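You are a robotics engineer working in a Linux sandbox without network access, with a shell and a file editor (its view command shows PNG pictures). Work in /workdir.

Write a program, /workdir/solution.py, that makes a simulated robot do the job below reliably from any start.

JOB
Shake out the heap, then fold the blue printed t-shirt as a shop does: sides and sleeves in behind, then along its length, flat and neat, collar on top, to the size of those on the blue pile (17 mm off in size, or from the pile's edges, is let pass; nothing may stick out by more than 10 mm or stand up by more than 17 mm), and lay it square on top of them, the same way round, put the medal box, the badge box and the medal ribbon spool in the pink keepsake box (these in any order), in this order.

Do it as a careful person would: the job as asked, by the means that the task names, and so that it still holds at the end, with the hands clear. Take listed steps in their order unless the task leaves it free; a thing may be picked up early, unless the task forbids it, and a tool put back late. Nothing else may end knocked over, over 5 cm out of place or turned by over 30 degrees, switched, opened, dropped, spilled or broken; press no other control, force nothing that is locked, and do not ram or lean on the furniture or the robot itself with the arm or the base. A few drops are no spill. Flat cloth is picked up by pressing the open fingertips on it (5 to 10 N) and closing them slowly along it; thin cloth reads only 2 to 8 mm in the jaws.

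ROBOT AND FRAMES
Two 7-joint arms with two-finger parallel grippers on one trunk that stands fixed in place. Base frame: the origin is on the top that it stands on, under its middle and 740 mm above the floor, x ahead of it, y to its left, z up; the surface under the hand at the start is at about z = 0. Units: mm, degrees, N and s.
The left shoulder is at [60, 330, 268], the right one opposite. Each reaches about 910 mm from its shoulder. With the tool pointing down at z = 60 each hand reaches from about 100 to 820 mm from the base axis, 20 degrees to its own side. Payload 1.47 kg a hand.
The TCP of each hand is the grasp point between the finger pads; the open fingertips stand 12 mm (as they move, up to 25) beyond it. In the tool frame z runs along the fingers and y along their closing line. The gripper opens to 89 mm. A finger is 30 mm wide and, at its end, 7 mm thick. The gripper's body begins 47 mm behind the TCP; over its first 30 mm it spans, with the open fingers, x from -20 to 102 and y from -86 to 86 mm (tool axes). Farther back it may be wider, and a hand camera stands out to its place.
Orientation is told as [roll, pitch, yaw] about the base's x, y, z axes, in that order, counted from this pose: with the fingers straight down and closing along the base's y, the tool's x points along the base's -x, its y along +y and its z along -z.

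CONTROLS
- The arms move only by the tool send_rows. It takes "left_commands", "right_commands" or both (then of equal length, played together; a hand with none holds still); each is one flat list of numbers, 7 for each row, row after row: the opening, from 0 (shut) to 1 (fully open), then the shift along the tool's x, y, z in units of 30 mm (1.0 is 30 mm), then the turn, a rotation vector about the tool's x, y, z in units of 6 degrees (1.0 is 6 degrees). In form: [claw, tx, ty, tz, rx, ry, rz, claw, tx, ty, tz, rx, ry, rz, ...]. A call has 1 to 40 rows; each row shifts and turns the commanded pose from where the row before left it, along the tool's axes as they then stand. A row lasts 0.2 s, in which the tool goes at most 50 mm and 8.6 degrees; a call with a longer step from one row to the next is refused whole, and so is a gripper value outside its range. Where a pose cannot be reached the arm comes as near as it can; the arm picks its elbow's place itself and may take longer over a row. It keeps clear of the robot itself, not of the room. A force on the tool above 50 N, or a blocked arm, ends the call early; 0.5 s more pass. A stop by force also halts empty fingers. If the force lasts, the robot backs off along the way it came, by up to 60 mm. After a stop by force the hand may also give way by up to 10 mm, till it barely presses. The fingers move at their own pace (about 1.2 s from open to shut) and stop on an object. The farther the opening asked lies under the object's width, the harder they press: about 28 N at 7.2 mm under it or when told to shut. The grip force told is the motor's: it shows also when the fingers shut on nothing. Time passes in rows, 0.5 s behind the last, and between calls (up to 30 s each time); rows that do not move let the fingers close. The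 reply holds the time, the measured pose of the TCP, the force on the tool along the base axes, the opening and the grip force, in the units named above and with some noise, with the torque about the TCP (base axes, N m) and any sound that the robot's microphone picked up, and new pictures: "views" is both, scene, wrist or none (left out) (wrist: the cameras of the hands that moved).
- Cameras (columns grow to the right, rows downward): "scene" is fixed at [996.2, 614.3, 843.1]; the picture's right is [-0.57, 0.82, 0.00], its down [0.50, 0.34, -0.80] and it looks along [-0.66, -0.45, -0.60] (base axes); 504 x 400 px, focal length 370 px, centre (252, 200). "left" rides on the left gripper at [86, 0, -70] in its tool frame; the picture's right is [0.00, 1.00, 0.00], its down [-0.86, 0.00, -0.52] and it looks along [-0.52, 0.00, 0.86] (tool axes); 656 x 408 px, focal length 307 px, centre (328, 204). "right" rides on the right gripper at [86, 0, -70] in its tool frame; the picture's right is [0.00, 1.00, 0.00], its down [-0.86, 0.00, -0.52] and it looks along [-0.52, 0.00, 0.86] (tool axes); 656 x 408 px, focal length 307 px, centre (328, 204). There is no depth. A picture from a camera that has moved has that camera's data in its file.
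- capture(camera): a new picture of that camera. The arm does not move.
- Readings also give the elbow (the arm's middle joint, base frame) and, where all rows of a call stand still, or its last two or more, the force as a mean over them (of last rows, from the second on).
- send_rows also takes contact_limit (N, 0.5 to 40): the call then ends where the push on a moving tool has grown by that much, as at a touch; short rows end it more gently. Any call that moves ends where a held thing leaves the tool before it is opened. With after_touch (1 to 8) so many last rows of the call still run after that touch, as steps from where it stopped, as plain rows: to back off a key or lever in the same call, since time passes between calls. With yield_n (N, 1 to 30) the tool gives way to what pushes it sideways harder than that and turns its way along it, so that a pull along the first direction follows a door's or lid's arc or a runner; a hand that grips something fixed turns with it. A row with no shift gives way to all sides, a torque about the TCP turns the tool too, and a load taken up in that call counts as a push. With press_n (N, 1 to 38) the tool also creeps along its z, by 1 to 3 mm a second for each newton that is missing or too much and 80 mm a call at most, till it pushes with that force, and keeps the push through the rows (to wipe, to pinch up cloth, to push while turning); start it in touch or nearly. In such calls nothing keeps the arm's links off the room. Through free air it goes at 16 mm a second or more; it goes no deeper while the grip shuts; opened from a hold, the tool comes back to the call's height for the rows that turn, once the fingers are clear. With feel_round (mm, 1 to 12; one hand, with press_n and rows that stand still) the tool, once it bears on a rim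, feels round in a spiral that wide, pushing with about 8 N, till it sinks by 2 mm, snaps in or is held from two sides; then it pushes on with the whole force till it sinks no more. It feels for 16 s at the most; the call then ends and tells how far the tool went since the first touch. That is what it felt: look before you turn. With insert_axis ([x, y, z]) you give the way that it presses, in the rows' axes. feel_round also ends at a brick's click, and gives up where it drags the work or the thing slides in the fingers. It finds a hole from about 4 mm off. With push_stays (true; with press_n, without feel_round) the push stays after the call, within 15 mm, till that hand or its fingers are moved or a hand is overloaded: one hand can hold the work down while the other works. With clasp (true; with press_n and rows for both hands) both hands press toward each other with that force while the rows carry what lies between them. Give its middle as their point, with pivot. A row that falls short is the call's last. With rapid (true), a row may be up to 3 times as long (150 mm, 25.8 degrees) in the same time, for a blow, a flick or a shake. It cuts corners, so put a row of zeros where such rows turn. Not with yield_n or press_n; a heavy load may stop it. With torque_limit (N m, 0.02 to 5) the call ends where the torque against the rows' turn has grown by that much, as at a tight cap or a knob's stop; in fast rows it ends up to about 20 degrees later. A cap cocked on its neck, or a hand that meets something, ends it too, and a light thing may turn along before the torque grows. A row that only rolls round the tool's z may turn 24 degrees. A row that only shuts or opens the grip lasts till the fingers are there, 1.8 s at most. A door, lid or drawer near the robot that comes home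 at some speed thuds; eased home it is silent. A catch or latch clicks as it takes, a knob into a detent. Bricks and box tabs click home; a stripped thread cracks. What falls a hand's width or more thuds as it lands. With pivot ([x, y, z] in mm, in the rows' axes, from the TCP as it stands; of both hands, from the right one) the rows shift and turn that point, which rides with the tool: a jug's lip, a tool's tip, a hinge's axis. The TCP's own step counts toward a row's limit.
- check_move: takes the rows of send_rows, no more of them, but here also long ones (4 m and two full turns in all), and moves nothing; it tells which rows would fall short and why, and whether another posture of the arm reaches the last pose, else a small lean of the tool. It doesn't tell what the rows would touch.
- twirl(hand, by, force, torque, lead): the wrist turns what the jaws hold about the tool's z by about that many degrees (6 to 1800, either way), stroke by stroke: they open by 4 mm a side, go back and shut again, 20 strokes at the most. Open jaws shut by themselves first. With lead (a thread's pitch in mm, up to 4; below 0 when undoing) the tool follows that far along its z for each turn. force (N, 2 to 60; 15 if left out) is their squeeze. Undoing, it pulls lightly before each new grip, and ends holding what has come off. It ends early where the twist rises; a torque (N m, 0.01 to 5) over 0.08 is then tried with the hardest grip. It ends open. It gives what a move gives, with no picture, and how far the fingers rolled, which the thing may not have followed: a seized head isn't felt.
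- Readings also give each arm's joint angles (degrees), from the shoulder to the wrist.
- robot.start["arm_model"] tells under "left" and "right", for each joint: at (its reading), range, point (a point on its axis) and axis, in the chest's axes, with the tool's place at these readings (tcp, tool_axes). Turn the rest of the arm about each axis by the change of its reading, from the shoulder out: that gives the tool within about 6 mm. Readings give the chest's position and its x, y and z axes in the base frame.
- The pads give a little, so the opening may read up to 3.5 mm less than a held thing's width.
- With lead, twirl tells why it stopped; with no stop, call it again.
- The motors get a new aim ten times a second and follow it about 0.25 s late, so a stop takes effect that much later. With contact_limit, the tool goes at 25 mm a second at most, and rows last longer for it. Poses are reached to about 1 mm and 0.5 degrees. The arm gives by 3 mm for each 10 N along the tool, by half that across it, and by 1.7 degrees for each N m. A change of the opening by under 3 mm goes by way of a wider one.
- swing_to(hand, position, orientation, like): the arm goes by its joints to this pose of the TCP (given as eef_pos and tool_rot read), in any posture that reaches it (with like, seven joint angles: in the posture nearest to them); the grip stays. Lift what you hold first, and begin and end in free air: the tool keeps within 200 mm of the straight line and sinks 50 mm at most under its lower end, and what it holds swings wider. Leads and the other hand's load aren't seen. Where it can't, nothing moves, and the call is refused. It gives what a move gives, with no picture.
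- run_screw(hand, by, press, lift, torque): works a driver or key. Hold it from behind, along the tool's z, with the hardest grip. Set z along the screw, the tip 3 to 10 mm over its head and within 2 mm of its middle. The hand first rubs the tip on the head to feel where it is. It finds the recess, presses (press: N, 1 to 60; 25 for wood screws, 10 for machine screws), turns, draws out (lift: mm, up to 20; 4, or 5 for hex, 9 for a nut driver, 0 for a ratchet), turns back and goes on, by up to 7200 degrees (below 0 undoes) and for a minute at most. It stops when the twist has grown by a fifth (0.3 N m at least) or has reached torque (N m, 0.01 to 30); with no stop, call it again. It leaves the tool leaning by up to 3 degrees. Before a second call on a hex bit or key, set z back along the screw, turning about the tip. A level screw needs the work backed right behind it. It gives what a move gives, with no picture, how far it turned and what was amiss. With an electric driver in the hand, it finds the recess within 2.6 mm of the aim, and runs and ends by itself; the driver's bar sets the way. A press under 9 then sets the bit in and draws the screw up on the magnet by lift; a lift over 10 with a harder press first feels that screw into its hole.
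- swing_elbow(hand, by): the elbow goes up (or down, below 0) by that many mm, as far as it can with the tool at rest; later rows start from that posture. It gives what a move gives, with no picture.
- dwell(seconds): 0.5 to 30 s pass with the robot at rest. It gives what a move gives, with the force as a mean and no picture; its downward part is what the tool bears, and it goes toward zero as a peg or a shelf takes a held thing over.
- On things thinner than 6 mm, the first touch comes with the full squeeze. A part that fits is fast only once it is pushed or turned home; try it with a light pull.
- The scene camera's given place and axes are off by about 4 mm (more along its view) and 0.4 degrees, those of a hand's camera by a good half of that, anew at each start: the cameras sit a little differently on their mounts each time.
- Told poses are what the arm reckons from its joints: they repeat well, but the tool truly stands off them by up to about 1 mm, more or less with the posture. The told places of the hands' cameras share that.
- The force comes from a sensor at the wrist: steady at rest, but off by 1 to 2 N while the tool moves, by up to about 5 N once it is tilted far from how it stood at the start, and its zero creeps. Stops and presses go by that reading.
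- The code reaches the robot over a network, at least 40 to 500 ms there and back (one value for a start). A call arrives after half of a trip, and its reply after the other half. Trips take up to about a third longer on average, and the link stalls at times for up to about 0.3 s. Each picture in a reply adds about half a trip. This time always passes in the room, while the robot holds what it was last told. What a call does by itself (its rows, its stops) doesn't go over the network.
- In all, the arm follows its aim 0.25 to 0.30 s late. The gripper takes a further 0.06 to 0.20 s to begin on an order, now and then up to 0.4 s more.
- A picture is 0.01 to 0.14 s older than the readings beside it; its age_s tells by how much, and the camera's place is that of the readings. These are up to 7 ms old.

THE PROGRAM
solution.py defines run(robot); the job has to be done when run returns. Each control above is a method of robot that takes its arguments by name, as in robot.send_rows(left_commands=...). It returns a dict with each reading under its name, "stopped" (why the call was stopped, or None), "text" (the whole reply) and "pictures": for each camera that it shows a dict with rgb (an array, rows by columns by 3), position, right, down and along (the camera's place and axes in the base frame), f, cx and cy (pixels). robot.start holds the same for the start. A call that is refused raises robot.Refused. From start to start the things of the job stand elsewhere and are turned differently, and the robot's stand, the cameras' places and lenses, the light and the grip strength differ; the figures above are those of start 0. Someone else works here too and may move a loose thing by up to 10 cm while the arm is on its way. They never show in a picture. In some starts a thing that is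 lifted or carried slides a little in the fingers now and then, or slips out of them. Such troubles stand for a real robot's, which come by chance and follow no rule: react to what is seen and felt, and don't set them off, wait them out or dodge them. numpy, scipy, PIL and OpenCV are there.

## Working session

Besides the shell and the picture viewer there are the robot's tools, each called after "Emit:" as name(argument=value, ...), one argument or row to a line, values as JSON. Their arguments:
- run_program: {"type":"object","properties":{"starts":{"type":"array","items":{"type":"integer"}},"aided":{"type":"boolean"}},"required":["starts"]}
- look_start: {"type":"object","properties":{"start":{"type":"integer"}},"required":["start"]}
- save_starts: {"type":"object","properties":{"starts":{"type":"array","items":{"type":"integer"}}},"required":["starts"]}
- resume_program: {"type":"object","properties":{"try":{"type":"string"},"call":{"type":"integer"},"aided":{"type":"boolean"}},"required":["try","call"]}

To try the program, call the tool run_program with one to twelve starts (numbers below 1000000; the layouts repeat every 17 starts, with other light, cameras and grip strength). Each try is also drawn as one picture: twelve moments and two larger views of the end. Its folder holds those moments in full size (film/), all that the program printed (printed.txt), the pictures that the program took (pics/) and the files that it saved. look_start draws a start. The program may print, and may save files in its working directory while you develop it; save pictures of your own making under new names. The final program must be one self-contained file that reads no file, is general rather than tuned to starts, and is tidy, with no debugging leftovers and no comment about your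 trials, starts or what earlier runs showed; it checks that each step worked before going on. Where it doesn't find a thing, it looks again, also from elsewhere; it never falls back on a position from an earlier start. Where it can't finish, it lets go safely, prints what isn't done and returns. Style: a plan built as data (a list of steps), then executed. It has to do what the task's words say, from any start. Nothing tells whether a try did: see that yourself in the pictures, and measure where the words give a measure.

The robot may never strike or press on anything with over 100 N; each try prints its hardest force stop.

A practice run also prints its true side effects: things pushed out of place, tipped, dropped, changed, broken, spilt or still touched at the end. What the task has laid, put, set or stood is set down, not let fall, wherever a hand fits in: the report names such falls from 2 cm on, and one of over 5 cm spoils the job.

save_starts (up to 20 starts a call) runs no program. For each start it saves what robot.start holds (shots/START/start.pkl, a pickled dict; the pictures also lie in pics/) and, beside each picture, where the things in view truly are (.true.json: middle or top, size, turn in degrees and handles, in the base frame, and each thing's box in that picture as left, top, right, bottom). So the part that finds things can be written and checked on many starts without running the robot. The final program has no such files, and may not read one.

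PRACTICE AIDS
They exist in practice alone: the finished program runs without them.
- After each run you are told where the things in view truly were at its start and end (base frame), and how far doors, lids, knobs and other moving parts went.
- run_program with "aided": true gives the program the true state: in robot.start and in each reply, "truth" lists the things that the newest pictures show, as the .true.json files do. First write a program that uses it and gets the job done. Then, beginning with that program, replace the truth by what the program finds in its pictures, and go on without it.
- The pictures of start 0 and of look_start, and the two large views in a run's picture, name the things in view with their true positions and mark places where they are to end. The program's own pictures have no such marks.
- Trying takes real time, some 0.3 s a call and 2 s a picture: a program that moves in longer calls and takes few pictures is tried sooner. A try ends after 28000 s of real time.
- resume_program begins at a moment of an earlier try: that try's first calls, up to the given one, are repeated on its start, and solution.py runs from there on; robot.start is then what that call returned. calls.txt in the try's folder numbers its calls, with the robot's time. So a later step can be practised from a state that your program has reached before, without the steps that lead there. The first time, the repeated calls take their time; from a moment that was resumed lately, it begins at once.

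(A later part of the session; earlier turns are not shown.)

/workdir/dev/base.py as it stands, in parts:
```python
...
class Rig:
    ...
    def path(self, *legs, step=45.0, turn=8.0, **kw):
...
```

```bash
cd /workdir && cat src/a_rig.py src/z_dev.py; cat dev/full.py; cat build.sh
```

```text
"""Shake out a t-shirt, fold it and lay it on the pile, then put three keepsakes in their box.

Places on the table are complex numbers, x + iy in mm of the base frame. Directions are complex numbers of length 1.
"""
from collections import namedtuple
from contextlib import suppress
from itertools import permutations

import cv2
import numpy as np
from scipy import ndimage as ndi
from scipy.optimize import least_squares
from scipy.spatial import cKDTree
from scipy.spatial.transform import Rotation


class Trouble(Exception):
    """A move or a step did not come out as meant."""


class OutOfReach(Trouble):
    """An arm could not follow its rows."""


def turn(degrees):
    return np.exp(1j * np.radians(degrees))


def heading(z):
    return np.angle(z, deg=True)


def unit(z):
    return z / (np.abs(z) + 1e-9)


def wrap(angle, period=360.0):
    return (angle + period / 2) % period - period / 2


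def xy(z):
    return np.stack([np.real(z), np.imag(z)], -1)


def xyz(z, height):
    return np.stack(np.broadcast_arrays(np.real(z), np.imag(z), height), -1).astype(float)


# ---------------------------------------------------------------- arms

HANDS = ("left", "right")
SIDE = {"left": 1, "right": -1}
OTHER = {"left": "right", "right": "left"}
SHOULDER = {"left": 60 + 330j, "right": 60 - 330j}
SHOULDER_Z = 268.0
FINGER = 25.0                   # from the TCP to the tips of nearly shut fingers
STROKE = 89.0
WRIST_BACK, WRIST_IN, UPPER_ARM, FOREARM = 247.0, 76.0, 297.0, 351.0
NEAREST, FARTHEST = 262.0, 615.0
WRIST_TURN, EASY_TURN = 160.0, 152.0
DOWN = np.diag([-1.0, 1.0, -1.0])

Pace = namedtuple("Pace", "mm degrees")
SLOW, STEADY, BRISK, SHAKE = Pace(20, 8), Pace(45, 8), Pace(80, 17), Pace(148, 24)


class Pose(namedtuple("Pose", "at z spin lean gap")):
    """Fingertips at (at, z), the camera on side `spin`, the fingers leaning by `lean` degrees, `gap` mm apart."""

    def axes(self):
        tilt = Rotation.from_rotvec(np.radians([np.imag(self.lean), -np.real(self.lean), 0]))
        return (tilt * Rotation.from_euler("z", 180 + self.spin, degrees=True)).as_matrix() @ DOWN

    def tcp(self):
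        return xyz(self.at, self.z) - FINGER * self.axes()[:, 2]

    def but(self, **changes):
        return self._replace(**changes)

    def toward(self, goal, share):
        return Pose(*(a + (b - a) * share for a, b in zip(self, goal)))


def pressing(pose):
    """The pose lowered by as much as the fingertips draw back at its opening."""
    return pose.but(z=pose.z - np.interp(pose.gap, (35, 44, 62, 89), (0, 1.3, 4.3, 12.6)))


def wrist_place(at, z, lean):
    back, tilt = WRIST_BACK + FINGER, np.radians(np.abs(lean))
    return at - back * np.sin(tilt) * unit(lean), z + back * np.cos(tilt)


def overreach(hand, at, z, lean):
    """By how many mm the wrist would be too far from its shoulder or too near to it."""
    wrist, height = wrist_place(at, z, lean)
    arm, tilt = wrist - SHOULDER[hand], np.radians(np.abs(lean))
    along = np.real(arm * np.conj(unit(lean))) * np.sin(tilt) - (height - SHOULDER_Z) * np.cos(tilt)
    across = np.sqrt(np.maximum(np.abs(arm) ** 2 + (height - SHOULDER_Z) ** 2 - along ** 2, 0))
    return np.maximum(0, np.maximum(np.hypot(along, across - WRIST_IN) - FARTHEST, NEAREST - np.abs(arm)))


def twist(hand, at, spin):
    return abs(spin - heading(at - SHOULDER[hand]))


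def reach(hand, at, z, spin=0.0, gap=0.0, lean=0j):
    """The pose at this place that leans no more, beyond `lean`, than the arm's length asks for."""
    extra = np.concatenate([-np.arange(45.0), np.arange(80.0) * unit(at - SHOULDER[hand])])
    return Pose(at, z, spin, lean + extra[np.argmin(10 * overreach(hand, at, z, lean + extra) + np.abs(extra))], gap)


def eased(hand, pose):
    """The pose spun back as far as is needed to keep the wrist's last joint off its stop."""
    bearing = heading(wrist_place(pose.at, pose.z, pose.lean)[0] - SHOULDER[hand])
    return pose.but(spin=np.clip(pose.spin, bearing - EASY_TURN, bearing + EASY_TURN))


def moved(hand, pose, by=0j, up=0.0):
    return reach(hand, pose.at + by, pose.z + up, pose.spin, pose.gap, pose.lean)


def slanted(hand, at, z, way, roll, pitch):
    """The pose whose shut pads stay square to `way`, as near to this roll to the left and this pitch as the arm allows."""
    rolls, pitches = np.meshgrid(roll + np.arange(-30.0, 61.0, 2.0), pitch + np.arange(-40.0, 61.0, 2.0))
    a, b = np.radians(rolls), np.radians(pitches)
    leans = way * unit(np.cos(a) * np.sin(b) + 1j * np.sin(a)) * np.degrees(np.arccos(np.cos(a) * np.cos(b)))
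    k = np.argmin(3 * np.maximum(overreach(hand, at, z, leans), 8) + np.abs(rolls - roll) + 0.4 * np.abs(pitches - pitch))
    spin = heading(way) + 90 * SIDE[hand] + 2 * np.degrees(np.arctan(np.tan(a.flat[k] / 2) * np.tan(b.flat[k] / 2)))
    return Pose(at, z, spin, leans.flat[k], 0.0)


def stances(hand, at, z, closing, gap, slack=0, pitch=0.0):
    """(cost, pose) for the ways to stand with both fingertips level, closing within `slack` degrees of `closing`."""
    pitches = np.arange(-40.0, 41.0, 2.0)
    found = []
    for off in range(-slack, slack + 1, 15):
        for spin in wrap(heading(closing) + 90 + off, 180) + np.array([-180, 0, 180]):
            costs = 10 * overreach(hand, at, z, pitches * turn(spin)) + np.abs(pitches - pitch)
            k = np.argmin(costs)
            if costs[k] < 60 and twist(hand, at, spin) < WRIST_TURN:
                found.append((costs[k] + 0.7 * abs(off) + 0.02 * abs(spin), Pose(at, z, spin, pitches[k] * turn(spin), gap)))
    return sorted(found, key=lambda way: way[0])


def hull(hand, pose):
    """Centres and radii of balls that cover an arm."""
    R, tcp, shoulder = pose.axes(), pose.tcp(), xyz(SHOULDER[hand], SHOULDER_Z)
    head = tcp - WRIST_BACK * R[:, 2]
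    inward = np.cross(np.cross(R[:, 2], shoulder - head), R[:, 2])
    wrist = head + WRIST_IN * inward / np.linalg.norm(inward)
    span = np.linalg.norm(wrist - shoulder)
    way = (wrist - shoulder) / span
    up = np.cross(np.cross(way, (0, 0, 1)), way)
    along = (UPPER_ARM ** 2 - FOREARM ** 2 + span ** 2) / (2 * span)
    elbow = shoulder + along * way + np.sqrt(max(0, UPPER_ARM ** 2 - along ** 2)) * up / np.linalg.norm(up)
    housing, half = shoulder + (45, -55 * SIDE[hand], 82), 40 + 0.18 * pose.gap
    rods = [(tcp + R @ (0, -pose.gap / 2, 10), tcp + R @ (0, pose.gap / 2, 10), 18, 2),
            (tcp + R @ (0, -half, -55), tcp + R @ (0, half, -55), 32, 4),
            (tcp + R @ (30, 0, -70), tcp + R @ (78, 0, -70), 32, 3),
            (tcp + R @ (0, 0, -100), tcp + R @ (0, 0, -160), 46, 3),
            (tcp + R @ (0, 0, -190), head, 54, 3), (head, wrist, 48, 3), (wrist, elbow, 32, 12),
            (elbow, shoulder, 24, 6), (housing, housing, 52, 1)]
    return (np.vstack([np.linspace(a, b, count) for a, b, _, count in rods]),
            np.concatenate([[radius] * count for _, _, radius, count in rods]))


def clearance(poses):
    (a, ra), (b, rb) = (hull(hand, poses[hand]) for hand in HANDS)
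    return (np.linalg.norm(a[:, None] - b, axis=2) - ra[:, None] - rb).min()


class Arms:
    """Moves the hands through legs. A leg maps a hand to its pose at the leg's end; "rows" gives its least rows."""

    def __init__(self, robot):
        self.robot = robot
        self.reply = robot.start
        self.now = {}
        for hand in HANDS:
            self.now[hand] = self.measured(hand, -170.0 * SIDE[hand], min(STROKE, self.width(hand)))

    def width(self, hand):
        return self.reply[hand + "_gripper_width"]

    def force(self, hand):
        return np.array(self.reply[hand + "_wrist_force"])

    def measured(self, hand, spin_near, gap):
        R = Rotation.from_euler("xyz", self.reply[hand + "_tool_rot"], degrees=True).as_matrix() @ DOWN
        tip = np.array(self.reply[hand + "_eef_pos"]) + FINGER * R[:, 2]
        lean = np.degrees(np.arccos(min(1.0, -R[2, 2]))) * unit(complex(R[0, 2], R[1, 2]))
        spun = Pose(0j, 0.0, 0.0, lean, 0.0).axes().T @ R
        spin = spin_near + wrap(-heading(complex(spun[0, 0], spun[1, 0])) - spin_near)
        return Pose(complex(*tip[:2]), tip[2], spin, lean, gap)

    def tracks(self, legs, pace):
        tracks = {hand: [self.now[hand]] for hand in HANDS if any(hand in leg for leg in legs)}
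        for leg in legs:
            spans = {hand: (track[-1], leg.get(hand, track[-1])) for hand, track in tracks.items()}
            step, rows = leg.get("pace", pace), leg.get("rows", 1)
            for a, b in spans.values():
                rows = max(rows, np.linalg.norm(a.tcp() - b.tcp()) / step.mm,
                           1.03 * np.hypot(a.spin - b.spin, abs(a.lean - b.lean)) / step.degrees)
            rows = int(np.ceil(rows - 1e-6))
            for hand, (a, b) in spans.items():
                tracks[hand] += [a.toward(b, k / rows) for k in range(1, rows + 1)]
        return tracks

    @staticmethod
    def commands(tracks):
        out = {}
        for hand, track in tracks.items():
            rows = []
            for a, b in zip(track, track[1:]):
                R = a.axes()
                rows += [np.clip(b.gap / STROKE, 0, 1), *(R.T @ (b.tcp() - a.tcp()) / 30),
                         *(Rotation.from_matrix(R.T @ b.axes()).as_rotvec(degrees=True) / 6)]
            out[hand + "_commands"] = [float(v) for v in rows]
        return out

    def apart(self, legs, margin=0.0):
        """Whether the arms keep clear of each other along these legs."""
        tracks = self.tracks([{**leg, "pace": Pace(35, 15)} for leg in legs], None)
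        least = min(margin, clearance(self.now) - 2)
        return all(clearance({**self.now, **dict(zip(tracks, poses))}) > least for poses in zip(*tracks.values()))

    def can(self, legs):
        """Whether these legs can be played to their end."""
        if not self.apart(legs, 10.0):
            return False
        tracks = self.tracks([{**leg, "pace": Pace(140, 40), "rows": 1} for leg in legs], None)
        try:
            return "every row is in reach" in self.robot.check_move(**self.commands({h: t[:41] for h, t in tracks.items()}))["text"]
        except self.robot.Refused:
            return False

    def route(self, goal):
        """Legs through free air to the goal: low hands first go up, and the arms keep apart."""
        def raised(z):
            return {hand: moved(hand, self.now[hand], up=max(0.0, z - self.now[hand].z)) for hand in goal}

        def via(place, hands=HANDS):
            return [{hand: reach(hand, place(self.now[hand].at, pose.at, SIDE[hand]), max(pose.z, 150.0), pose.spin, pose.gap)
                     for hand, pose in goal.items() if hand in hands}]

        def wider(poses):
            return [{hand: moved(hand, poses[hand], 70j * SIDE[hand]) for hand in goal}]

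        def out(z):
            return [{hand: moved(hand, pose, 1j * (60 + 200 * SIDE[hand] - pose.at.imag)) for hand, pose in raised(z).items()}]

        low = any(self.now[hand].z < 130 for hand in goal)
        start = [raised(150.0)] * low
        beside = via(lambda a, b, side: complex(b.real, 60 + 230 * side))
        detours = [start, start + wider(raised(150.0)), start + wider(goal), start + wider(raised(150.0)) + wider(goal),
                   start + via(lambda a, b, side: complex(a.real, b.imag)), start + via(lambda a, b, side: complex(b.real, a.imag)),
                   [raised(85.0)] * low + out(85.0), [raised(85.0)] * low + out(85.0) + beside, wider(raised(60.0))]
        detours += [start + [{hand: goal[hand]}] for hand in goal]
        for margin in (10.0, 0.0):
            for detour in detours:
                if self.apart(detour + [goal], margin):
                    return detour + [goal]
        return start + [goal]

    def move(self, *legs, pace=STEADY, views=None, **options):
        """Plays the legs. Returns whether a contact_limit ended them; any other early end is a Trouble."""
        if not self.apart(legs):
            raise Trouble("the arms would meet")
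        tracks = self.tracks(legs, pace)
        count = len(next(iter(tracks.values()))) - 1
        if any(leg.get("pace", pace).mm > 50 for leg in legs):
            options["rapid"] = True
        for first in range(0, count, 40):
            part = {hand: track[first:first + 41] for hand, track in tracks.items()}
            if views and first + 40 >= count:
                options["views"] = views
            try:
                self.reply = self.robot.send_rows(**self.commands(part), **options)
            except self.robot.Refused as refusal:
                raise Trouble(f"a move was refused: {refusal}")
            stopped, short = self.reply["stopped"], "out of reach" in self.reply["text"]
            for hand, track in part.items():
                self.now[hand] = track[-1]
                here = self.reply[hand + "_eef_pos"]
                if stopped or short or np.linalg.norm(track[-1].tcp() - here) > 25:
                    last = min(track[:0:-1], key=lambda pose: np.linalg.norm(pose.tcp() - here))
                    self.now[hand] = self.measured(hand, last.spin, last.gap)
            if stopped:
                if "contact_limit" in options and "change" in stopped:
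                    return True
                raise Trouble(stopped)
            if short:
                raise OutOfReach("a pose was out of reach")
        return False

    def unwind(self, hand, beyond):
        """Gives a raised, empty arm its plain posture again if its joints have wound up by more than this."""
        pose, joints = self.now[hand], self.reply[hand + "_joint angles"]
        if pose.z > 130 and pose.gap > 0 and max(abs(joints[2]), abs(joints[4])) > beyond:
            bearing = heading(pose.at - SHOULDER[hand])
            plain = [-SIDE[hand] * bearing, -20, 0, 115, 0, 85, SIDE[hand] * (pose.spin - bearing)]
            orientation = Rotation.from_matrix(pose.axes() @ DOWN).as_euler("xyz", degrees=True)
            with suppress(self.robot.Refused):
                self.reply = self.robot.swing_to(hand=hand, position=pose.tcp().tolist(), orientation=orientation.tolist(),
                                                 like=[float(angle) for angle in plain])

    def travel(self, legs_from_here, views=None):
        """Plays legs that begin in free air. If a joint runs out, the arms are unwound and try once more."""
        try:
            self.move(*legs_from_here(), pace=BRISK, views=views)
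        except OutOfReach:
            for hand in HANDS:
                self.unwind(hand, 30)
            self.move(*legs_from_here(), pace=BRISK, views=views)

    def go_to(self, goal, *further, views=None):
        self.travel(lambda: self.route(goal) + list(further), views)

    def take_bearings(self, hand):
        self.now[hand] = self.measured(hand, self.now[hand].spin, self.now[hand].gap)

    def shifted(self, hands, by=0j, up=0.0, **changes):
        return {hand: self.now[hand].but(at=self.now[hand].at + by, z=self.now[hand].z + up, **changes) for hand in hands}

    def pictures(self):
        return {name: {key: np.asarray(value) for key, value in picture.items()} for name, picture in self.reply["pictures"].items()}



# ======================= development wrapper (not part of the final program)
import os, time, traceback
T0 = time.time()
START = int(os.getcwd().split("start")[-1].split("_")[0])
LOG = open("log.txt", "w")
TRUTH = {}
DEVVIEWS = 'both'


def I(v):
    v = np.array(v)
    if np.iscomplexobj(v):
        v = xy(v)
    return str(np.round(v).astype(int).tolist()).replace(" ", "")


def log(*a):
    LOG.write(" ".join(str(x) for x in a) + "\n"); LOG.flush()


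print = log
log(time.ctime())


class Spy:
    def __init__(s, robot):
        s.r, s.start, s.Refused, s.n, s.t = robot, robot.start, robot.Refused, 0, 0

    def __getattr__(s, name):
        def call(**k):
            import sys
            f = sys._getframe(1); who = []
            while f and len(who) < 1:
                if f.f_code.co_name not in ("move", "can", "views", "travel", "go_to", "touch_down", "wrapped", "<lambda>", "<genexpr>"): who.append(f"{f.f_code.co_name}:{f.f_lineno}")
                f = f.f_back
            r = getattr(s.r, name)(**k); s.n += 1
            if name == "check_move":
                log(f"  #{s.n} check {who[0]}", r["text"][:110].replace("\n", " / ")); return r
            for t in r.get("truth") or []:
                TRUTH[t["name"] + (str(int(t["centre"][2] > 28)) if t["name"].startswith("folded") else "")] = t
            s.t = r["time_s"]
            hs = [h for h in HANDS if h + "_commands" in k] or HANDS
            log(f"  #{s.n} {who[0]} t{r['time_s']:.0f} w{time.time() - T0:.0f}", *(f"|{h[0]} {I(r[h+'_eef_pos'])} F{I(r[h+'_wrist_force'])} g{r[h+'_gripper_width']} j{I(r[h+'_joint angles'])}" for h in hs),
                "STOP " + r["stopped"][:100] if r["stopped"] else "", *("!! " + l[:170] for l in r["text"].split("\n") if "reach" in l or "sound" in l))
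            return r
        return call


def guarded(fn):
    def run(robot):
        global SPY
        SPY = Spy(robot)
        try:
            fn(SPY)
        except Exception:
            log(traceback.format_exc())
        log("END t", SPY.t, "wall", int(time.time() - T0))
    return run


SHOT = [0, None, None]


def draw(tag="", spots=()):
    n, cloth, lie = SHOT
    if cloth is None: return
    im = np.ascontiguousarray(np.clip(cloth.rgb * 150, 0, 255).astype(np.uint8))
    px = lambda z: (int(((z - ORIGIN) / CELL).imag + .5), int(((z - ORIGIN) / CELL).real + .5))
    if lie:
        for z, w in zip(lie.place(RIM), cloth.bare(lie)): cv2.circle(im, px(z), 0, (0, 255, 0) if w else (255, 0, 0), -1)
        tag += f" s{lie.score:.0f}{'U' if cloth.face_up(lie) else 'D'}"
    for h, p in spots:
        d = 1j * turn(p.spin) * p.gap / 2; cv2.line(im, px(p.at - d), px(p.at + d), (255, 255, 0) if h == "left" else (255, 0, 255), 2)
    im = im[50:355, 120:450].copy(); cv2.putText(im, f"{START}.{n} #{SPY.n} {tag}", (3, 14), 0, .45, (255, 255, 0), 1)
    cv2.imwrite(f"top{n:02d}.png", im[..., ::-1])


def hook(cls, name, after=None, before=None):
    inner = getattr(cls, name)
    def wrapped(self, *a, **k):
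        if before: before(self, *a, **k)
        r = inner(self, *a, **k)
        if after: after(self, r, *a, **k)
        return r
    setattr(cls, name, wrapped)


def _cloth(job, c, *a):
    SHOT[:] = SHOT[0] + 1, c, None; t = TRUTH.get("blue printed t-shirt")
    log(f"LOOK {SHOT[0]} call {SPY.n} area {c.area:.0f}", *([f"own {I(t['own_corners'])} neck {I(t['neck'])} top {t['top_z']} open {t['lies_open']}"] if t else [])); draw()


def _lies(c, r, *a, **k):
    if r and SHOT[1] is c:
        SHOT[2] = r[0]; m, b = c.flaws(r[0]); log("LIE", [(int(l.score), int(heading(l.way))) for l in r[:3]], I(r[0].origin), "up" if c.face_up(r[0]) else "down", "beyond", len(b), "neck", I(c.neck(r[0]) or 0), "hem", I(np.nan_to_num(c.hem(r[0]))), "ext", I([[c.extent(r[0], s, v) for s in (1, -1)] for v in (50, 130, 250, 320, 390)])); draw()


def _pinch(job, spots, *a, **k):
    import sys
    who = sys._getframe(2).f_code.co_name
    log("PINCH", who, *(f"{h[0]} {I(p.at)} z{p.z:.0f} spin {p.spin:.0f} lean {abs(p.lean):.0f}" + (f" own {I(SHOT[2].own(p.at))}" if SHOT[2] else "") for h, p in spots.items())); draw(who[:9], spots.items())


hook(Cloth, "follow", lambda c, r, *a: _lies(c, [r])); hook(Job, "cloth", _cloth); hook(Cloth, "lies", _lies); hook(Job, "pinch", before=_pinch)

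hook(Cloth, "block", lambda c, b, *a: log("BLOCK", I(b.at), round(heading(b.way)), round(b.length), round(b.width), "beyond", round(b.distance(c.line).max()), "widths", I([np.ptp(((c.line - b.at) / b.way).imag[np.abs(((c.line - b.at) / b.way).real - f * b.length) < 6]) for f in (-.35, -.15, .1, .4)])))
hook(Job, "slide", before=lambda job, a, b, f: log("SLIDE", I(a.at), I(b.at), round(b.spin - a.spin)))
hook(Cloth, "hem_step", lambda c, r, *a: log("HEM", r))


def _onpile(job, r):
    p = job.pile; t = TRUTH.get("blue printed t-shirt"); T = ""
    try: e, s = r.ends(), r.sides()
    except Trouble as x: log("ONPILE call", SPY.n, "nothing:", x, "raised", len(r.raised())); log("STEREO", SPY.n, I(p.at), round(heading(p.way))); log("TRUTH"); return
    if t:
        o = (np.array(t["corners"])[:, :2] @ (1, 1j) - p.at) / p.way
        T = f"TRUE along {I([o.real.min(), o.real.max()])} across {I([o.imag.min(), o.imag.max()])} top {t['top_z'] - 50:.0f} neck {I((complex(*t['neck'][:2]) - p.at) / p.way)}"
    log("ONPILE call", SPY.n, "ends", I(e), "L", round(e[1] - e[0]), "sides", I(s), "W", round(s[1] - s[0]), "letters", I(r.letters()[0]), round(r.letters()[1]), "peak", I(r.peak()[0]), round(r.peak()[1]), "med", round(np.median(r.heights[r.inner])), T)
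    log("STEREO", SPY.n, I(p.at), round(heading(p.way))); log("TRUTH")


hook(Job, "look_at_pile", _onpile)


def truth():
    t = TRUTH.get("blue printed t-shirt")
    log("TRUTH", *([I(t["corners"]), "top", t["top_z"], "neck", I(t["neck"])] if t else []))


def stereo(job):
    job.arms.move(*job.arms.route({"right": job.aside("right")}), pace=BRISK)
    for d in (-20 + 70j, -20 - 70j):
        job.arms.move(*job.arms.route({"left": Pose(job.pile.at + d, 290.0, 0.0, 24 + 0j, STROKE)}), {"rows": 2}, pace=BRISK, views="wrist")
    log("STEREO", SPY.n, I(job.pile.at), round(heading(job.pile.way))); truth()

LIMIT = [3600]
def _budget(job, *a, **k):
    if time.time() - T0 > LIMIT[0]: raise Exception("wall budget used up")
hook(Job, "hang_from", before=_budget); hook(Job, "hang_by_tip", before=_budget)
hook(Job, "take_off_pile", before=lambda job: LIMIT.__setitem__(0, 0))
def _bare(job, *a):
    if not job.on_pile and job.relief is None:
        r = Relief([job.views({"left": job.pile.at - 20 + across}, 290.0)["left"] for across in (70j, -70j)], job.pile)
        log("BARE", round(float(np.median(r.heights[within(r.OWN, (-70 - 60j, 70 + 60j))])), 1), len(r.raised()))
hook(Job, "find_board", before=lambda job: SHOT[0] or _bare(job))
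def _logged(step):
    def action(job, *a):
        log("STEP", step.name, "call", SPY.n, "t", SPY.t); step.action(job, *a)
    return step._replace(action=action)
PLAN[:] = [_logged(s) for s in PLAN]
run = guarded(run)
#!/bin/sh
# build.sh [dev script]: with no argument the final program
cd /workdir
if [ $# -eq 0 ]; then cat src/[a-g]_*.py > solution.py; else cat src/[a-g]_*.py src/z_dev.py "$@" > solution.py; fi
python3 -m py_compile solution.py
```

```bash
cd /workdir && cat src/b_see.py; for s in 307 310 311 313 315 317 319; do echo == $s; grep -n -B6 -A4 "spool: \|spool would" runs/030_start$s/log.txt | grep -v "^[0-9]*-  #" | cut -c1-220 | head -24; done
```

```text
# ---------------------------------------------------------------- seeing

ORIGIN, CELL, CELLS = 0 - 520j, 2.0, (370, 600)
GRID = ORIGIN + CELL * (np.arange(CELLS[0])[:, None] + 1j * np.arange(CELLS[1]))
FINGER_SHADE = np.array([[.38, .15], [.33, .37], [.45, .68], [1.0, .68], [.83, .52], [.74, .47], [.50, .14]])


def project(picture, points):
    offset = points - picture["position"]
    depth = np.maximum(offset @ picture["along"], 1e-6)
    return (picture["cx"] + picture["f"] * (offset @ picture["right"]) / depth
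            + 1j * (picture["cy"] + picture["f"] * (offset @ picture["down"]) / depth))


def ground(picture, pixel, height):
    """Where the ray through a pixel meets the level plane at this height."""
    u, v = (np.real(pixel) - picture["cx"]) / picture["f"], (np.imag(pixel) - picture["cy"]) / picture["f"]
    ray = [picture["along"][k] + u * picture["right"][k] + v * picture["down"][k] for k in range(3)]
    return complex(*picture["position"][:2]) + (ray[0] + 1j * ray[1]) * (height - picture["position"][2]) / np.minimum(ray[2], -1e-6)


def pixels(picture):
    rows, columns = picture["rgb"].shape[:2]
    return np.arange(columns) + 0.5 + 1j * (np.arange(rows)[:, None] + 0.5)


def from_above(picture, image, height, places=GRID):
    pixel = project(picture, xyz(places, height)) - (0.5 + 0.5j)
    return cv2.remap(image, pixel.real.astype(np.float32), pixel.imag.astype(np.float32), cv2.INTER_LINEAR)


def cell_of(z):
    index = np.rint((z - ORIGIN) / CELL)
    return np.clip(index.real.astype(int), 0, CELLS[0] - 1), np.clip(index.imag.astype(int), 0, CELLS[1] - 1)


def unshaded(picture):
    """1 where the open fingers leave the view free."""
    free = np.ones(picture["rgb"].shape[:2], np.float32)
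    for side in (1, -1):
        cv2.fillPoly(free, [np.int32(FINGER_SHADE * (side, 1) * picture["f"] + (picture["cx"], picture["cy"]))], 0)
    return free


def balanced(picture):
    """The picture with the grey of the table made neutral and of brightness 1."""
    rgb = cv2.GaussianBlur(picture["rgb"].astype(np.float32), (0, 0), 0.7) + 4
    grey = rgb[(rgb.max(2) < 1.3 * rgb.min(2)) & (rgb.min(2) > 60)]
    return rgb / (np.median(grey, axis=0) if len(grey) else np.float32(140))


def sweep(pictures, places, heights):
    """For each place the height at which the fine grain of two pictures agrees best, how well it does, and the colour."""
    def blurred(image, sigma=4.5):
        return cv2.GaussianBlur(np.float32(image), (0, 0), sigma)

    greys = [np.log(picture["rgb"].mean(2) + 8.0) for picture in pictures]
    layers = [np.dstack([blurred(grey, 0.7) - blurred(grey, 3.5), unshaded(p), balanced(p)]) for grey, p in zip(greys, pictures)]
    scores, colours = [], []
    for height in heights:
        a, b = (from_above(picture, layer, height, places) for picture, layer in zip(pictures, layers))
        alike = blurred(a[..., 0] * b[..., 0]) / np.sqrt(blurred(a[..., 0] ** 2) * blurred(b[..., 0] ** 2) + 1e-9)
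        scores.append(alike * (a[..., 1] * b[..., 1] > 0.99))
        colours.append((a[..., 2:] + b[..., 2:]) / 2)
    scores = ndi.gaussian_filter(np.array(scores), (0.7, 1.5, 1.5))
    best = ndi.median_filter(scores.argmax(0), 5)
    return heights[best], scores.max(0), np.take_along_axis(np.array(colours), best[None, ..., None], 0)[0]


COLOURS = {
    "shirt": lambda r, g, b: (b > 1.45 * r) & (g > 1.22 * r) & (b > 1.06 * g) & (g - r > 0.33 * (b - r)) & (b > 0.18),
    "navy": lambda r, g, b: (b > 1.3 * g) & (b > 1.2 * r) & (b > 0.15) & (g - r < 0.33 * (b - r)),
    "yellow": lambda r, g, b: (b < 0.62 * g) & (g > 0.8 * r) & (g > 0.3),
    "pink": lambda r, g, b: (r > 2 * g) & (b > 1.15 * g) & (r > 0.25),
    "wood": lambda r, g, b: (r > 1.12 * g) & (g > 1.14 * b) & (r < 1.8 * g) & (r > 0.4),
    "laden wood": lambda *rgb: COLOURS["wood"](*rgb) | COLOURS["navy"](*rgb) | COLOURS["yellow"](*rgb),
}


def coloured(rgb, colour):
    return COLOURS[colour](*np.moveaxis(rgb, -1, 0))


def blobs(mask, count=3):
    labels, _ = ndi.label(mask)
    sizes = np.bincount(labels.ravel())[1:]
    return [labels == k + 1 for k in np.argsort(-sizes)[:count] if sizes[k] > 25]


class Block(namedtuple("Block", "at way length width foot top")):
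    """An upright box; `way` is the direction of its length."""

    def corners(self):
        return self.at + self.way * (np.array([1, 1, -1, -1]) * self.length + np.array([1j, -1j, -1j, 1j]) * self.width) / 2

    def distance(self, z):
        """How far places lie outside its footprint; below 0 inside."""
        own = (z - self.at) / self.way
        a, b = np.abs(np.real(own)) - self.length / 2, np.abs(np.imag(own)) - self.width / 2
        return np.hypot(np.maximum(a, 0), np.maximum(b, 0)) + np.minimum(np.maximum(a, b), 0)


def fit_block(picture, blob, block, outline=None):
    """The block moved so that its silhouette fits the blob best, and the misfit in mm."""
    ways = turn(np.arange(0, 360, 10))[:, None].conj()
    hull = cv2.convexHull(np.int32(np.argwhere(blob)[:, ::-1]))[:, 0] @ (1, 1j) + (0.5 + 0.5j)
    seen = (hull * ways).real.max(1) + 0.5
    scale = np.linalg.norm(xyz(block.at, block.top) - picture["position"]) / picture["f"]
    own = block.corners() - block.at if outline is None else outline

    def misfit(p):
        corners = block.at + complex(p[0], p[1]) + turn(p[2]) * own
        drawn = project(picture, np.vstack([xyz(corners, block.foot), xyz(corners, block.top)]))
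        return scale * ((drawn * ways).real.max(1) - seen)

    best = min((least_squares(misfit, [1, 1, angle], loss="soft_l1", f_scale=2.0, max_nfev=30)
                for angle in range(30, 180 if outline is None else 360, 60)), key=lambda fit: fit.cost)
    return block._replace(at=block.at + complex(*best.x[:2]), way=turn(best.x[2])), np.abs(best.fun).mean()


def within(z, region):
    low, high = region
    return (z.real > low.real) & (z.real < high.real) & (z.imag > low.imag) & (z.imag < high.imag)


def find_block(picture, colour, shapes, region, floor=lambda at: 0.0, tolerance=5.0, outline=None):
    """The best fitting box of this colour and of one of these (length, width, height) in the region, or None."""
    mask = coloured(balanced(picture), colour) & within(ground(picture, pixels(picture), 20.0), region)
    fits = []
    for blob in blobs(ndi.binary_opening(ndi.binary_fill_holes(ndi.binary_closing(mask, iterations=4)), iterations=2)):
        for rank, (length, width, height) in enumerate(shapes):
            at = ground(picture, pixels(picture)[blob].mean(), height)
            block, misfit = fit_block(picture, blob, Block(at, 1 + 0j, length, width, floor(at), floor(at) + height), outline)
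            fits.append((misfit + 2 * (rank > 0), block))
    fits = [fit for fit in fits if fit[0] < tolerance]
    return min(fits, key=lambda fit: fit[0])[1] if fits else None


def find_disc(picture, diameter, height, region, floor):
    """An upright cylinder with a white top that is brighter all round than what lies beside it, or None."""
    rgb = from_above(picture, balanced(picture), height + 4.0)
    white = np.minimum(rgb[..., 0], 1.15 * rgb.min(2))
    radius = diameter / 2 / CELL
    offsets = np.arange(-16, 17)[:, None] + 1j * np.arange(-16, 17)

    def sector(k, inner, outer):
        part = (np.abs(offsets) >= inner) & (np.abs(offsets) <= outer) & (np.abs(wrap(heading(offsets) - 45 * k)) <= 30)
        return cv2.filter2D(white, -1, np.float32(part / part.sum()))

    inside = np.array([sector(k, 0, radius - 1) for k in range(8)])
    steps = np.array([sector(k, radius - 2.5, radius - 0.5) - sector(k, radius + 0.5, radius + 2.5) for k in range(8)])
    score = (steps.mean(0) - 2 * inside.std(0)) * (inside.min(0) > 0.9) * (steps.min(0) > 0.02) * within(GRID, region)
    if score.max() < 0.1:
        return None
    peak = (score > 0.8 * score.max()) & (np.abs(GRID - GRID.flat[score.argmax()]) < 6)
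    at = np.average(GRID[peak], weights=score[peak] - 0.8 * score.max())
    foot = floor(at)
    return Block(ground(picture, project(picture, xyz(at, height + 4.0)), foot + height), 1 + 0j, diameter, diameter, foot, foot + height)

== 307
20-STEP stand the medal ribbon spool out of the shirt's way call 15 t 35.2
25:medal ribbon spool: the medal ribbon spool is not well in the jaws
== 310
20-STEP stand the medal ribbon spool out of the shirt's way call 15 t 37.4
25:medal ribbon spool: the medal ribbon spool is not well in the jaws
== 311
20-STEP stand the medal ribbon spool out of the shirt's way call 15 t 39.7
25:medal ribbon spool: the medal ribbon spool is not well in the jaws
== 313
20-STEP stand the medal ribbon spool out of the shirt's way call 15 t 34.1
26:medal ribbon spool: the medal ribbon spool has left the jaws
29-STEP shake the shirt out and lay it flat call 22 t 46.7
== 315
245:medal ribbon spool: the medal ribbon spool does not stay where it is seen
254:medal ribbon spool: the medal ribbon spool does not stay where it is seen
264:medal ribbon spool: the medal ribbon spool does not stay where it is seen
== 317
74:could not stand the medal ribbon spool out of the shirt's way: the medal ribbon spool would not be moved
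78-STEP stand the medal ribbon spool out of the shirt's way call 71 t 171.4
84:medal ribbon spool: the medal ribbon spool does not stay where it is seen
87-STEP shake the shirt out and lay it flat call 78 t 185.1
== 319
20-STEP stand the medal ribbon spool out of the shirt's way call 15 t 33.5
25:medal ribbon spool: the medal ribbon spool is not well in the jaws
```

```bash
cd /workdir && for s in 307 313 319; do echo == $s; sed -n 20,34p runs/030_start$s/log.txt | cut -c1-200; done; echo == 317;  sed -n 20,87p runs/030_start317/log.txt | cut -c1-130 | awk 'NR<20 || NR>52'; echo == 315; sed -n 236,275p runs/030_start315/log.txt | cut -c1-130; ls runs/030_start315 runs/030_start317/pics | head -60
```

```text
== 307
STEP stand the medal ribbon spool out of the shirt's way call 15 t 35.2
  #16 take:876 t37 w85 |r [465,-168,124] F[1,0,0] g88.8 j[13,2,9,133,0,45,22] 
  #17 take:884 t39 w88 |r [466,-168,69] F[0,0,0] g60.1 j[13,9,8,135,-2,36,23] 
  #18 take:885 t41 w93 |r [465,-168,38] F[0,0,0] g60.1 j[14,14,8,136,-3,30,24] 
  #19 take:887 t43 w96 |r [465,-168,44] F[0,0,0] g0.0 j[14,13,8,136,-3,31,24] 
medal ribbon spool: the medal ribbon spool is not well in the jaws
  #20 release_keepsake:913 t45 w100 |r [465,-169,135] F[0,0,0] g16.0 j[13,1,9,132,0,46,22] 
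  #21 search:848 t47 w104 |r [430,-230,403] F[0,0,0] g88.8 j[11,-36,6,128,-3,64,17] 
  #22 take:876 t49 w108 |r [408,-208,125] F[0,0,0] g88.8 j[12,-10,7,146,2,44,18] 
  #23 take:884 t51 w111 |r [409,-208,69] F[0,0,0] g60.1 j[12,-2,7,149,0,33,19] 
  #24 take:885 t53 w113 |r [409,-208,38] F[0,0,0] g60.1 j[12,4,7,150,-1,26,20] 
  #25 take:887 t55 w116 |r [409,-208,44] F[0,0,0] g35.3 j[12,3,7,150,-1,28,20] 
  #26 set_down:898 t58 w124 |r [620,-410,52] F[0,0,0] g35.3 j[-5,31,-4,105,3,44,-10] 
  #27 set_down:902 t61 w129 |r [621,-410,34] F[0,0,0] g35.3 j[-5,33,-3,105,3,42,-10] STOP stopped in row 9 (right hand): the force on the tool changed by as much as was asked; the commanded 
  #28 set_down:904 t64 w137 |r [620,-410,135] F[0,0,0] g88.8 j[-5,24,-4,101,2,55,-9] 
== 313
STEP stand the medal ribbon spool out of the shirt's way call 15 t 34.1
  #16 take:876 t36 w67 |r [477,-173,125] F[0,0,0] g88.8 j[4,4,17,131,-2,46,22] 
  #17 take:884 t37 w69 |r [478,-176,70] F[0,0,0] g60.1 j[4,11,16,134,-5,36,24] 
  #18 take:885 t39 w72 |r [477,-176,38] F[0,0,0] g60.1 j[5,15,15,134,-8,31,26] 
  #19 take:887 t41 w75 |r [477,-176,44] F[0,0,0] g35.2 j[5,14,15,134,-7,32,25] 
  #20 set_down:898 t43 w80 |r [330,-340,52] F[0,0,0] g0.0 j[-5,-17,3,169,2,28,-4] 
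medal ribbon spool: the medal ribbon spool has left the jaws
  #21 release_keepsake:913 t45 w83 |r [330,-340,135] F[0,0,0] g16.0 j[-5,-34,3,164,2,50,-4] 
  #22 search:848 t47 w86 |r [429,-230,403] F[0,1,0] g88.8 j[-1,-37,14,128,4,65,11] 
STEP shake the shirt out and lay it flat call 22 t 46.7
  #23 _bare:1731 t49 w91 |l [473,511,312] F[0,0,-1] g88.8 j[9,-26,-32,132,-6,48,-20] 
  #24 unwind:305 t51 w94 |l [475,510,312] F[0,0,0] g88.8 j[-52,-23,21,131,26,52,-44] |r [429,-230,403] F[0,1,0] g88.8 j[-1,-38,14,128,4,65,11] 
  #25 _bare:1731 t52 w97 |l [474,370,312] F[0,0,0] g88.8 j[-45,-36,31,138,30,53,-29] 
  #26 unwind:305 t53 w98 |l [475,371,313] F[0,0,0] g88.8 j[-37,-34,26,138,25,51,-25] |r [429,-230,403] F[0,1,0] g88.8 j[-1,-38,14,128,4,65,11] 
BARE 1.5 36
== 319
STEP stand the medal ribbon spool out of the shirt's way call 15 t 33.5
  #16 take:876 t35 w90 |r [509,-194,126] F[0,0,0] g88.7 j[30,8,-13,126,3,47,15] 
  #17 take:884 t36 w93 |r [508,-195,69] F[0,0,0] g59.9 j[29,14,-12,128,5,38,13] 
  #18 take:885 t38 w96 |r [507,-195,38] F[0,0,0] g59.9 j[28,18,-11,129,7,33,12] 
  #19 take:887 t41 w100 |r [507,-195,44] F[0,0,0] g0.0 j[28,17,-11,129,6,34,12] 
medal ribbon spool: the medal ribbon spool is not well in the jaws
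  #20 release_keepsake:913 t43 w103 |r [506,-195,135] F[0,0,0] g16.0 j[29,6,-12,126,2,48,15] 
  #21 search:848 t45 w108 |r [429,-231,403] F[0,0,0] g88.7 j[30,-36,-7,128,-15,66,27] 
  #22 take:876 t47 w112 |r [442,-179,125] F[0,0,0] g88.7 j[32,-3,-10,138,-1,44,22] 
  #23 take:884 t49 w115 |r [442,-179,68] F[0,0,0] g59.9 j[32,5,-10,141,2,34,21] 
  #24 take:885 t50 w118 |r [441,-179,38] F[0,0,0] g59.9 j[31,10,-9,142,3,29,20] 
  #25 take:887 t52 w121 |r [441,-178,44] F[0,0,0] g35.3 j[31,9,-9,141,3,30,20] 
  #26 set_down:898 t54 w125 |r [328,-311,52] F[0,0,0] g35.3 j[22,-19,-22,169,-14,29,14] 
  #27 set_down:902 t57 w132 |r [329,-310,30] F[0,0,1] g35.3 j[24,-12,-23,169,-13,22,13] STOP stopped in row 9 (right hand): the force on the tool changed by as much as was asked; the commanded 
  #28 set_down:904 t60 w137 |r [330,-311,135] F[0,0,0] g88.7 j[21,-35,-18,163,-13,52,14] 
== 317
STEP stand the medal ribbon spool out of the shirt's way call 15 t 37.0
  #16 take:876 t39 w90 |r [391,-136,125] F[0,0,0] g88.9 j[21,-7,9,143,2,44,29] 
  #17 take:884 t40 w93 |r [392,-137,69] F[0,0,0] g60.1 j[21,1,10,146,0,33,30] 
  #18 take:885 t42 w95 |r [392,-137,38] F[0,0,0] g60.1 j[21,6,9,147,-2,27,32] 
  #19 take:887 t44 w99 |r [392,-137,44] F[0,0,0] g35.6 j[21,5,9,147,-2,28,32] 
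  #20 set_down:898 t48 w109 |r [650,-410,53] F[0,0,0] g35.6 j[-4,36,-4,97,4,47,-10] 
  #21 set_down:902 t51 w115 |r [650,-410,30] F[0,0,0] g35.6 j[-4,38,-4,97,4,45,-10] STOP stopped in row 9 (right hand): the force 
  #22 set_down:904 t54 w123 |r [650,-410,134] F[0,0,0] g88.9 j[-4,29,-5,93,3,58,-9] 
  #23 take:876 t57 w129 |r [372,-66,124] F[0,0,0] g88.9 j[23,-3,17,138,1,44,40] 
  #24 take:876 t59 w134 |r [446,-101,124] F[0,0,0] g88.9 j[18,5,12,130,-1,46,32] 
  #25 take:876 t62 w141 |r [283,-5,124] F[0,0,0] g88.9 j[29,-6,26,141,4,44,53] 
  #26 search:848 t65 w149 |r [430,-230,403] F[0,0,0] g88.9 j[18,-36,1,128,-8,65,21] 
  #27 take:876 t69 w157 |r [651,-411,125] F[0,0,0] g88.9 j[6,31,-17,93,10,58,-14] 
  #28 take:884 t70 w161 |r [649,-410,60] F[0,0,0] g60.1 j[5,36,-15,96,12,49,-15] 
  #29 take:885 t72 w165 |r [649,-410,30] F[0,0,0] g60.1 j[5,39,-14,97,13,46,-16] 
  #30 take:887 t74 w169 |r [649,-410,36] F[0,0,0] g35.6 j[5,39,-15,97,12,46,-15] 
  #31 set_down:898 t76 w174 |r [650,-411,52] F[0,0,0] g35.6 j[4,37,-14,96,12,48,-15] 
  #32 set_down:902 t78 w184 |r [650,-411,30] F[0,0,0] g35.6 j[4,40,-14,96,12,46,-15] STOP stopped in row 9 (right hand): the force
  #33 set_down:904 t81 w190 |r [650,-411,135] F[0,0,0] g88.9 j[5,30,-16,93,9,58,-13] 
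  #67 set_down:902 t164 w394 |r [651,-410,30] F[0,0,0] g35.2 j[14,42,-26,96,24,48,-22] STOP stopped in row 9 (right hand): the for
  #68 set_down:904 t167 w403 |r [650,-410,135] F[0,0,0] g88.9 j[16,32,-30,93,18,60,-19] 
could not stand the medal ribbon spool out of the shirt's way: the medal ribbon spool would not be moved
  #69 release_keepsake:913 t169 w405 |r [650,-410,135] F[0,0,0] g88.9 j[16,32,-30,93,18,60,-19] 
  #70 put_down:1027 t171 w410 |l [419,411,425] F[0,0,0] g88.9 j[19,-20,-24,103,-8,96,-4] |r [420,-249,424] F[0,0,0] g88.9 j[38,-20
  #71 withdraw:1538 t171 w412 |l [420,411,426] F[0,0,0] g88.9 j[19,-20,-24,102,-8,96,-4] |r [420,-249,425] F[0,0,0] g88.9 j[38,-19
STEP stand the medal ribbon spool out of the shirt's way call 71 t 171.4
  #72 take:876 t173 w417 |r [371,-63,124] F[0,0,0] g88.9 j[44,-2,-3,138,0,44,41] 
  #73 take:876 t175 w423 |r [447,-98,125] F[0,0,0] g88.9 j[38,5,-7,130,1,46,30] 
  #74 take:876 t177 w429 |r [249,16,125] F[0,0,0] g88.9 j[55,-5,6,141,1,44,61] 
  #75 take:876 t180 w436 |r [210,-188,124] F[0,0,0] g88.9 j[52,-35,-12,164,-4,64,15] 
  #76 take:876 t182 w441 |r [240,-138,125] F[0,0,0] g88.9 j[47,-34,0,165,0,49,47] 
medal ribbon spool: the medal ribbon spool does not stay where it is seen
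  #77 release_keepsake:913 t183 w443 |r [240,-139,135] F[0,0,0] g88.9 j[46,-36,0,164,0,51,46] 
  #78 search:848 t185 w449 |r [430,-229,403] F[0,0,0] g88.9 j[36,-36,-11,128,-18,67,30] 
STEP shake the shirt out and lay it flat call 78 t 185.1
== 315
STEP put the medal ribbon spool in the keepsake box call 164 t 474.9
  #165 find_box:951 t478 w5159 |r [459,-317,323] F[0,0,0] g88.8 j[-29,-38,25,140,22,53,-15] 
  #166 take:876 t479 w5163 |r [362,-311,124] F[0,0,0] g88.8 j[-29,-28,34,158,21,48,-12] 
  #167 search:848 t482 w5168 |r [430,-229,403] F[0,0,0] g88.8 j[-28,-44,30,128,22,68,-4] 
  #168 unwind:305 t485 w5172 |l [474,383,313] F[0,0,-1] g88.8 j[-39,-33,25,138,25,51,-27] |r [430,-231,402] F[0,0,0] g88.8 j[32,-3
  #169 take:876 t488 w5178 |r [643,-409,126] F[0,0,0] g88.8 j[18,32,-31,95,18,58,-19] 
  #170 take:876 t491 w5184 |r [466,-185,125] F[0,0,0] g88.8 j[43,1,-23,134,1,45,19] 
  #171 take:876 t494 w5189 |r [212,-167,125] F[0,1,0] g88.8 j[56,-35,-12,164,-5,60,20] 
  #172 take:876 t497 w5194 |r [323,-262,125] F[-1,0,0] g88.8 j[36,-34,-23,164,-17,50,28] 
medal ribbon spool: the medal ribbon spool does not stay where it is seen
  #173 release_keepsake:913 t498 w5197 |r [322,-262,135] F[0,0,0] g88.8 j[36,-36,-23,163,-17,52,28] 
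  #174 search:848 t501 w5201 |r [430,-230,403] F[0,0,0] g88.8 j[37,-37,-12,128,-19,67,30] 
  #175 take:876 t504 w5207 |r [642,-409,125] F[-1,0,0] g88.8 j[21,33,-36,95,22,59,-21] 
  #176 take:876 t507 w5213 |r [467,-185,125] F[-1,0,0] g88.8 j[49,2,-30,134,1,45,19] 
  #177 take:876 t510 w5218 |r [545,-42,125] F[-1,0,0] g88.8 j[53,26,-26,102,14,54,22] 
  #178 take:876 t513 w5223 |r [622,-101,126] F[-1,0,0] g88.8 j[43,35,-27,90,17,60,12] 
  #179 search:848 t516 w5228 |r [429,-230,403] F[0,0,0] g88.8 j[48,-38,-19,127,-25,70,35] 
  #180 take:876 t519 w5234 |r [642,-409,125] F[0,0,0] g88.8 j[30,38,-47,95,31,61,-27] 
medal ribbon spool: the medal ribbon spool does not stay where it is seen
  #181 release_keepsake:913 t520 w5237 |r [642,-408,136] F[0,0,0] g88.8 j[30,37,-48,94,30,62,-26] 
  #182 search:848 t523 w5242 |r [429,-230,403] F[0,1,0] g88.8 j[52,-40,-21,127,-28,71,37] 
  #183 unwind:305 t525 w5245 |l [474,383,313] F[0,0,-1] g88.8 j[-39,-33,25,138,25,51,-27] |r [430,-229,404] F[0,0,0] g88.8 j[32,-3
  #184 take:876 t528 w5251 |r [643,-409,125] F[-1,0,0] g88.8 j[18,32,-31,95,19,58,-19] 
  #185 take:876 t530 w5257 |r [467,-182,126] F[0,0,0] g88.8 j[43,2,-23,133,1,45,20] 
  #186 take:876 t533 w5263 |r [544,-38,125] F[0,0,0] g88.8 j[48,26,-19,102,10,54,24] 
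  #187 take:876 t535 w5268 |r [620,-97,126] F[-1,0,0] g88.8 j[38,34,-19,90,12,59,15] 
  #188 search:848 t538 w5274 |r [430,-230,403] F[0,0,0] g88.8 j[43,-38,-16,127,-22,68,33] 
  #189 take:876 t541 w5282 |r [643,-409,125] F[0,1,0] g88.8 j[25,35,-41,95,26,60,-24] 
medal ribbon spool: the medal ribbon spool does not stay where it is seen
  #190 release_keepsake:913 t542 w5285 |r [642,-409,136] F[0,0,0] g88.8 j[25,34,-41,95,25,61,-23] 
  #191 search:848 t545 w5290 |r [430,-230,403] F[0,0,0] g88.8 j[46,-38,-18,127,-24,69,34] 
  #192 take:876 t549 w5299 |r [644,-409,126] F[0,1,0] g88.8 j[27,36,-44,95,28,60,-25] 
  #193 take:876 t552 w5305 |r [569,-182,124] F[0,0,0] g88.8 j[56,24,-44,111,21,53,2] 
  #194 search:848 t555 w5312 |r [430,-231,403] F[0,0,0] g88.8 j[59,-41,-25,126,-32,73,41] 
  #195 unwind:305 t556 w5315 |l [474,382,312] F[1,0,-1] g88.8 j[-39,-33,25,138,25,51,-26] |r [430,-230,403] F[0,0,0] g88.8 j[32,-3
  #196 take:876 t560 w5323 |r [643,-408,125] F[0,0,0] g88.8 j[18,32,-31,96,19,58,-19] 
  #197 take:884 t562 w5327 |r [642,-409,61] F[-1,0,0] g60.0 j[16,37,-28,98,22,50,-21] 
  #198 take:885 t564 w5332 |r [642,-409,30] F[0,0,0] g60.0 j[15,40,-26,99,23,46,-22] 
  #199 take:887 t566 w5336 |r [642,-409,36] F[0,0,0] g35.5 j[16,40,-28,98,24,47,-23] 
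  #200 set_down:898 t569 w5347 |r [496,-285,57] F[0,0,0] g35.5 j[53,16,-47,135,20,36,74] 
runs/030_start315:
calls.txt
film
film.png
log.txt
pics
printed.txt
solution.py
top01.png
top02.png
top03.png
top04.png
top05.png
top06.png
top07.png
top08.png
top09.png
top10.png
top11.png
top12.png

runs/030_start317/pics:
000_left.json
000_left.png
000_right.json
000_right.png
000_scene.json
000_scene.png
001_left.json
001_left.png
001_right.json
001_right.png
002_right.json
002_right.png
010_right.json
010_right.png
012_right.json
012_right.png
020_right.json
020_right.png
022_right.json
022_right.png
030_right.json
030_right.png
032_right.json
032_right.png
033_right.json
033_right.png
034_right.json
034_right.png
036_right.json
036_right.png
037_right.json
037_right.png
045_right.json
045_right.png
047_right.json
047_right.png
048_right.json
048_right.png
```

```bash
cd /workdir && ls runs/030_start315/pics | sed -n '40,200p' | grep png | tr '\n' ' '; python3 - <<'E'
from PIL import Image
import glob
fs=['runs/030_start317/pics/%03d_right.png'%k for k in (30,32,33,37)]
import os
ims=[Image.open(f) for f in fs if os.path.exists(f)]
W=Image.new('RGB',(1312,816))
for i,m in enumerate(ims): W.paste(m,((i%2)*656,(i//2)*408))
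W.save('dev/v.png')
E
grep -n "wrist\|views" runs/030_start317/calls.txt | head -20 | cut -c1-150
```

```text
051_right.png 065_left.png 065_right.png 080_left.png 080_right.png 090_left.png 090_right.png 100_left.png 100_right.png 106_left.png 106_right.png 113_left.png 113_right.png 114_left.png 114_right.png 121_left.png 121_right.png 129_left.png 129_right.png 135_left.png 136_left.png 136_right.png 147_left.png 150_left.png 156_left.png 157_left.png 163_left.png 166_left.png 171_left.png 172_left.png 178_left.png 179_left.png 185_left.png 186_left.png 187_right.png 189_right.png 196_right.png 197_right.png 198_right.png 204_right.png 205_right.png 207_right.png 208_right.png 210_right.png 211_right.png 212_right.png 213_right.png 215_right.png 216_right.png 218_right.png 219_right.png 220_right.png 221_right.png 222_right.png 224_right.png 226_right.png 227_right.png 228_right.png 230_right.png 231_right.png 232_right.png 234_right.png 235_right.png 236_right.png 237_right.png 239_right.png 246_right.png 247_right.png 
```

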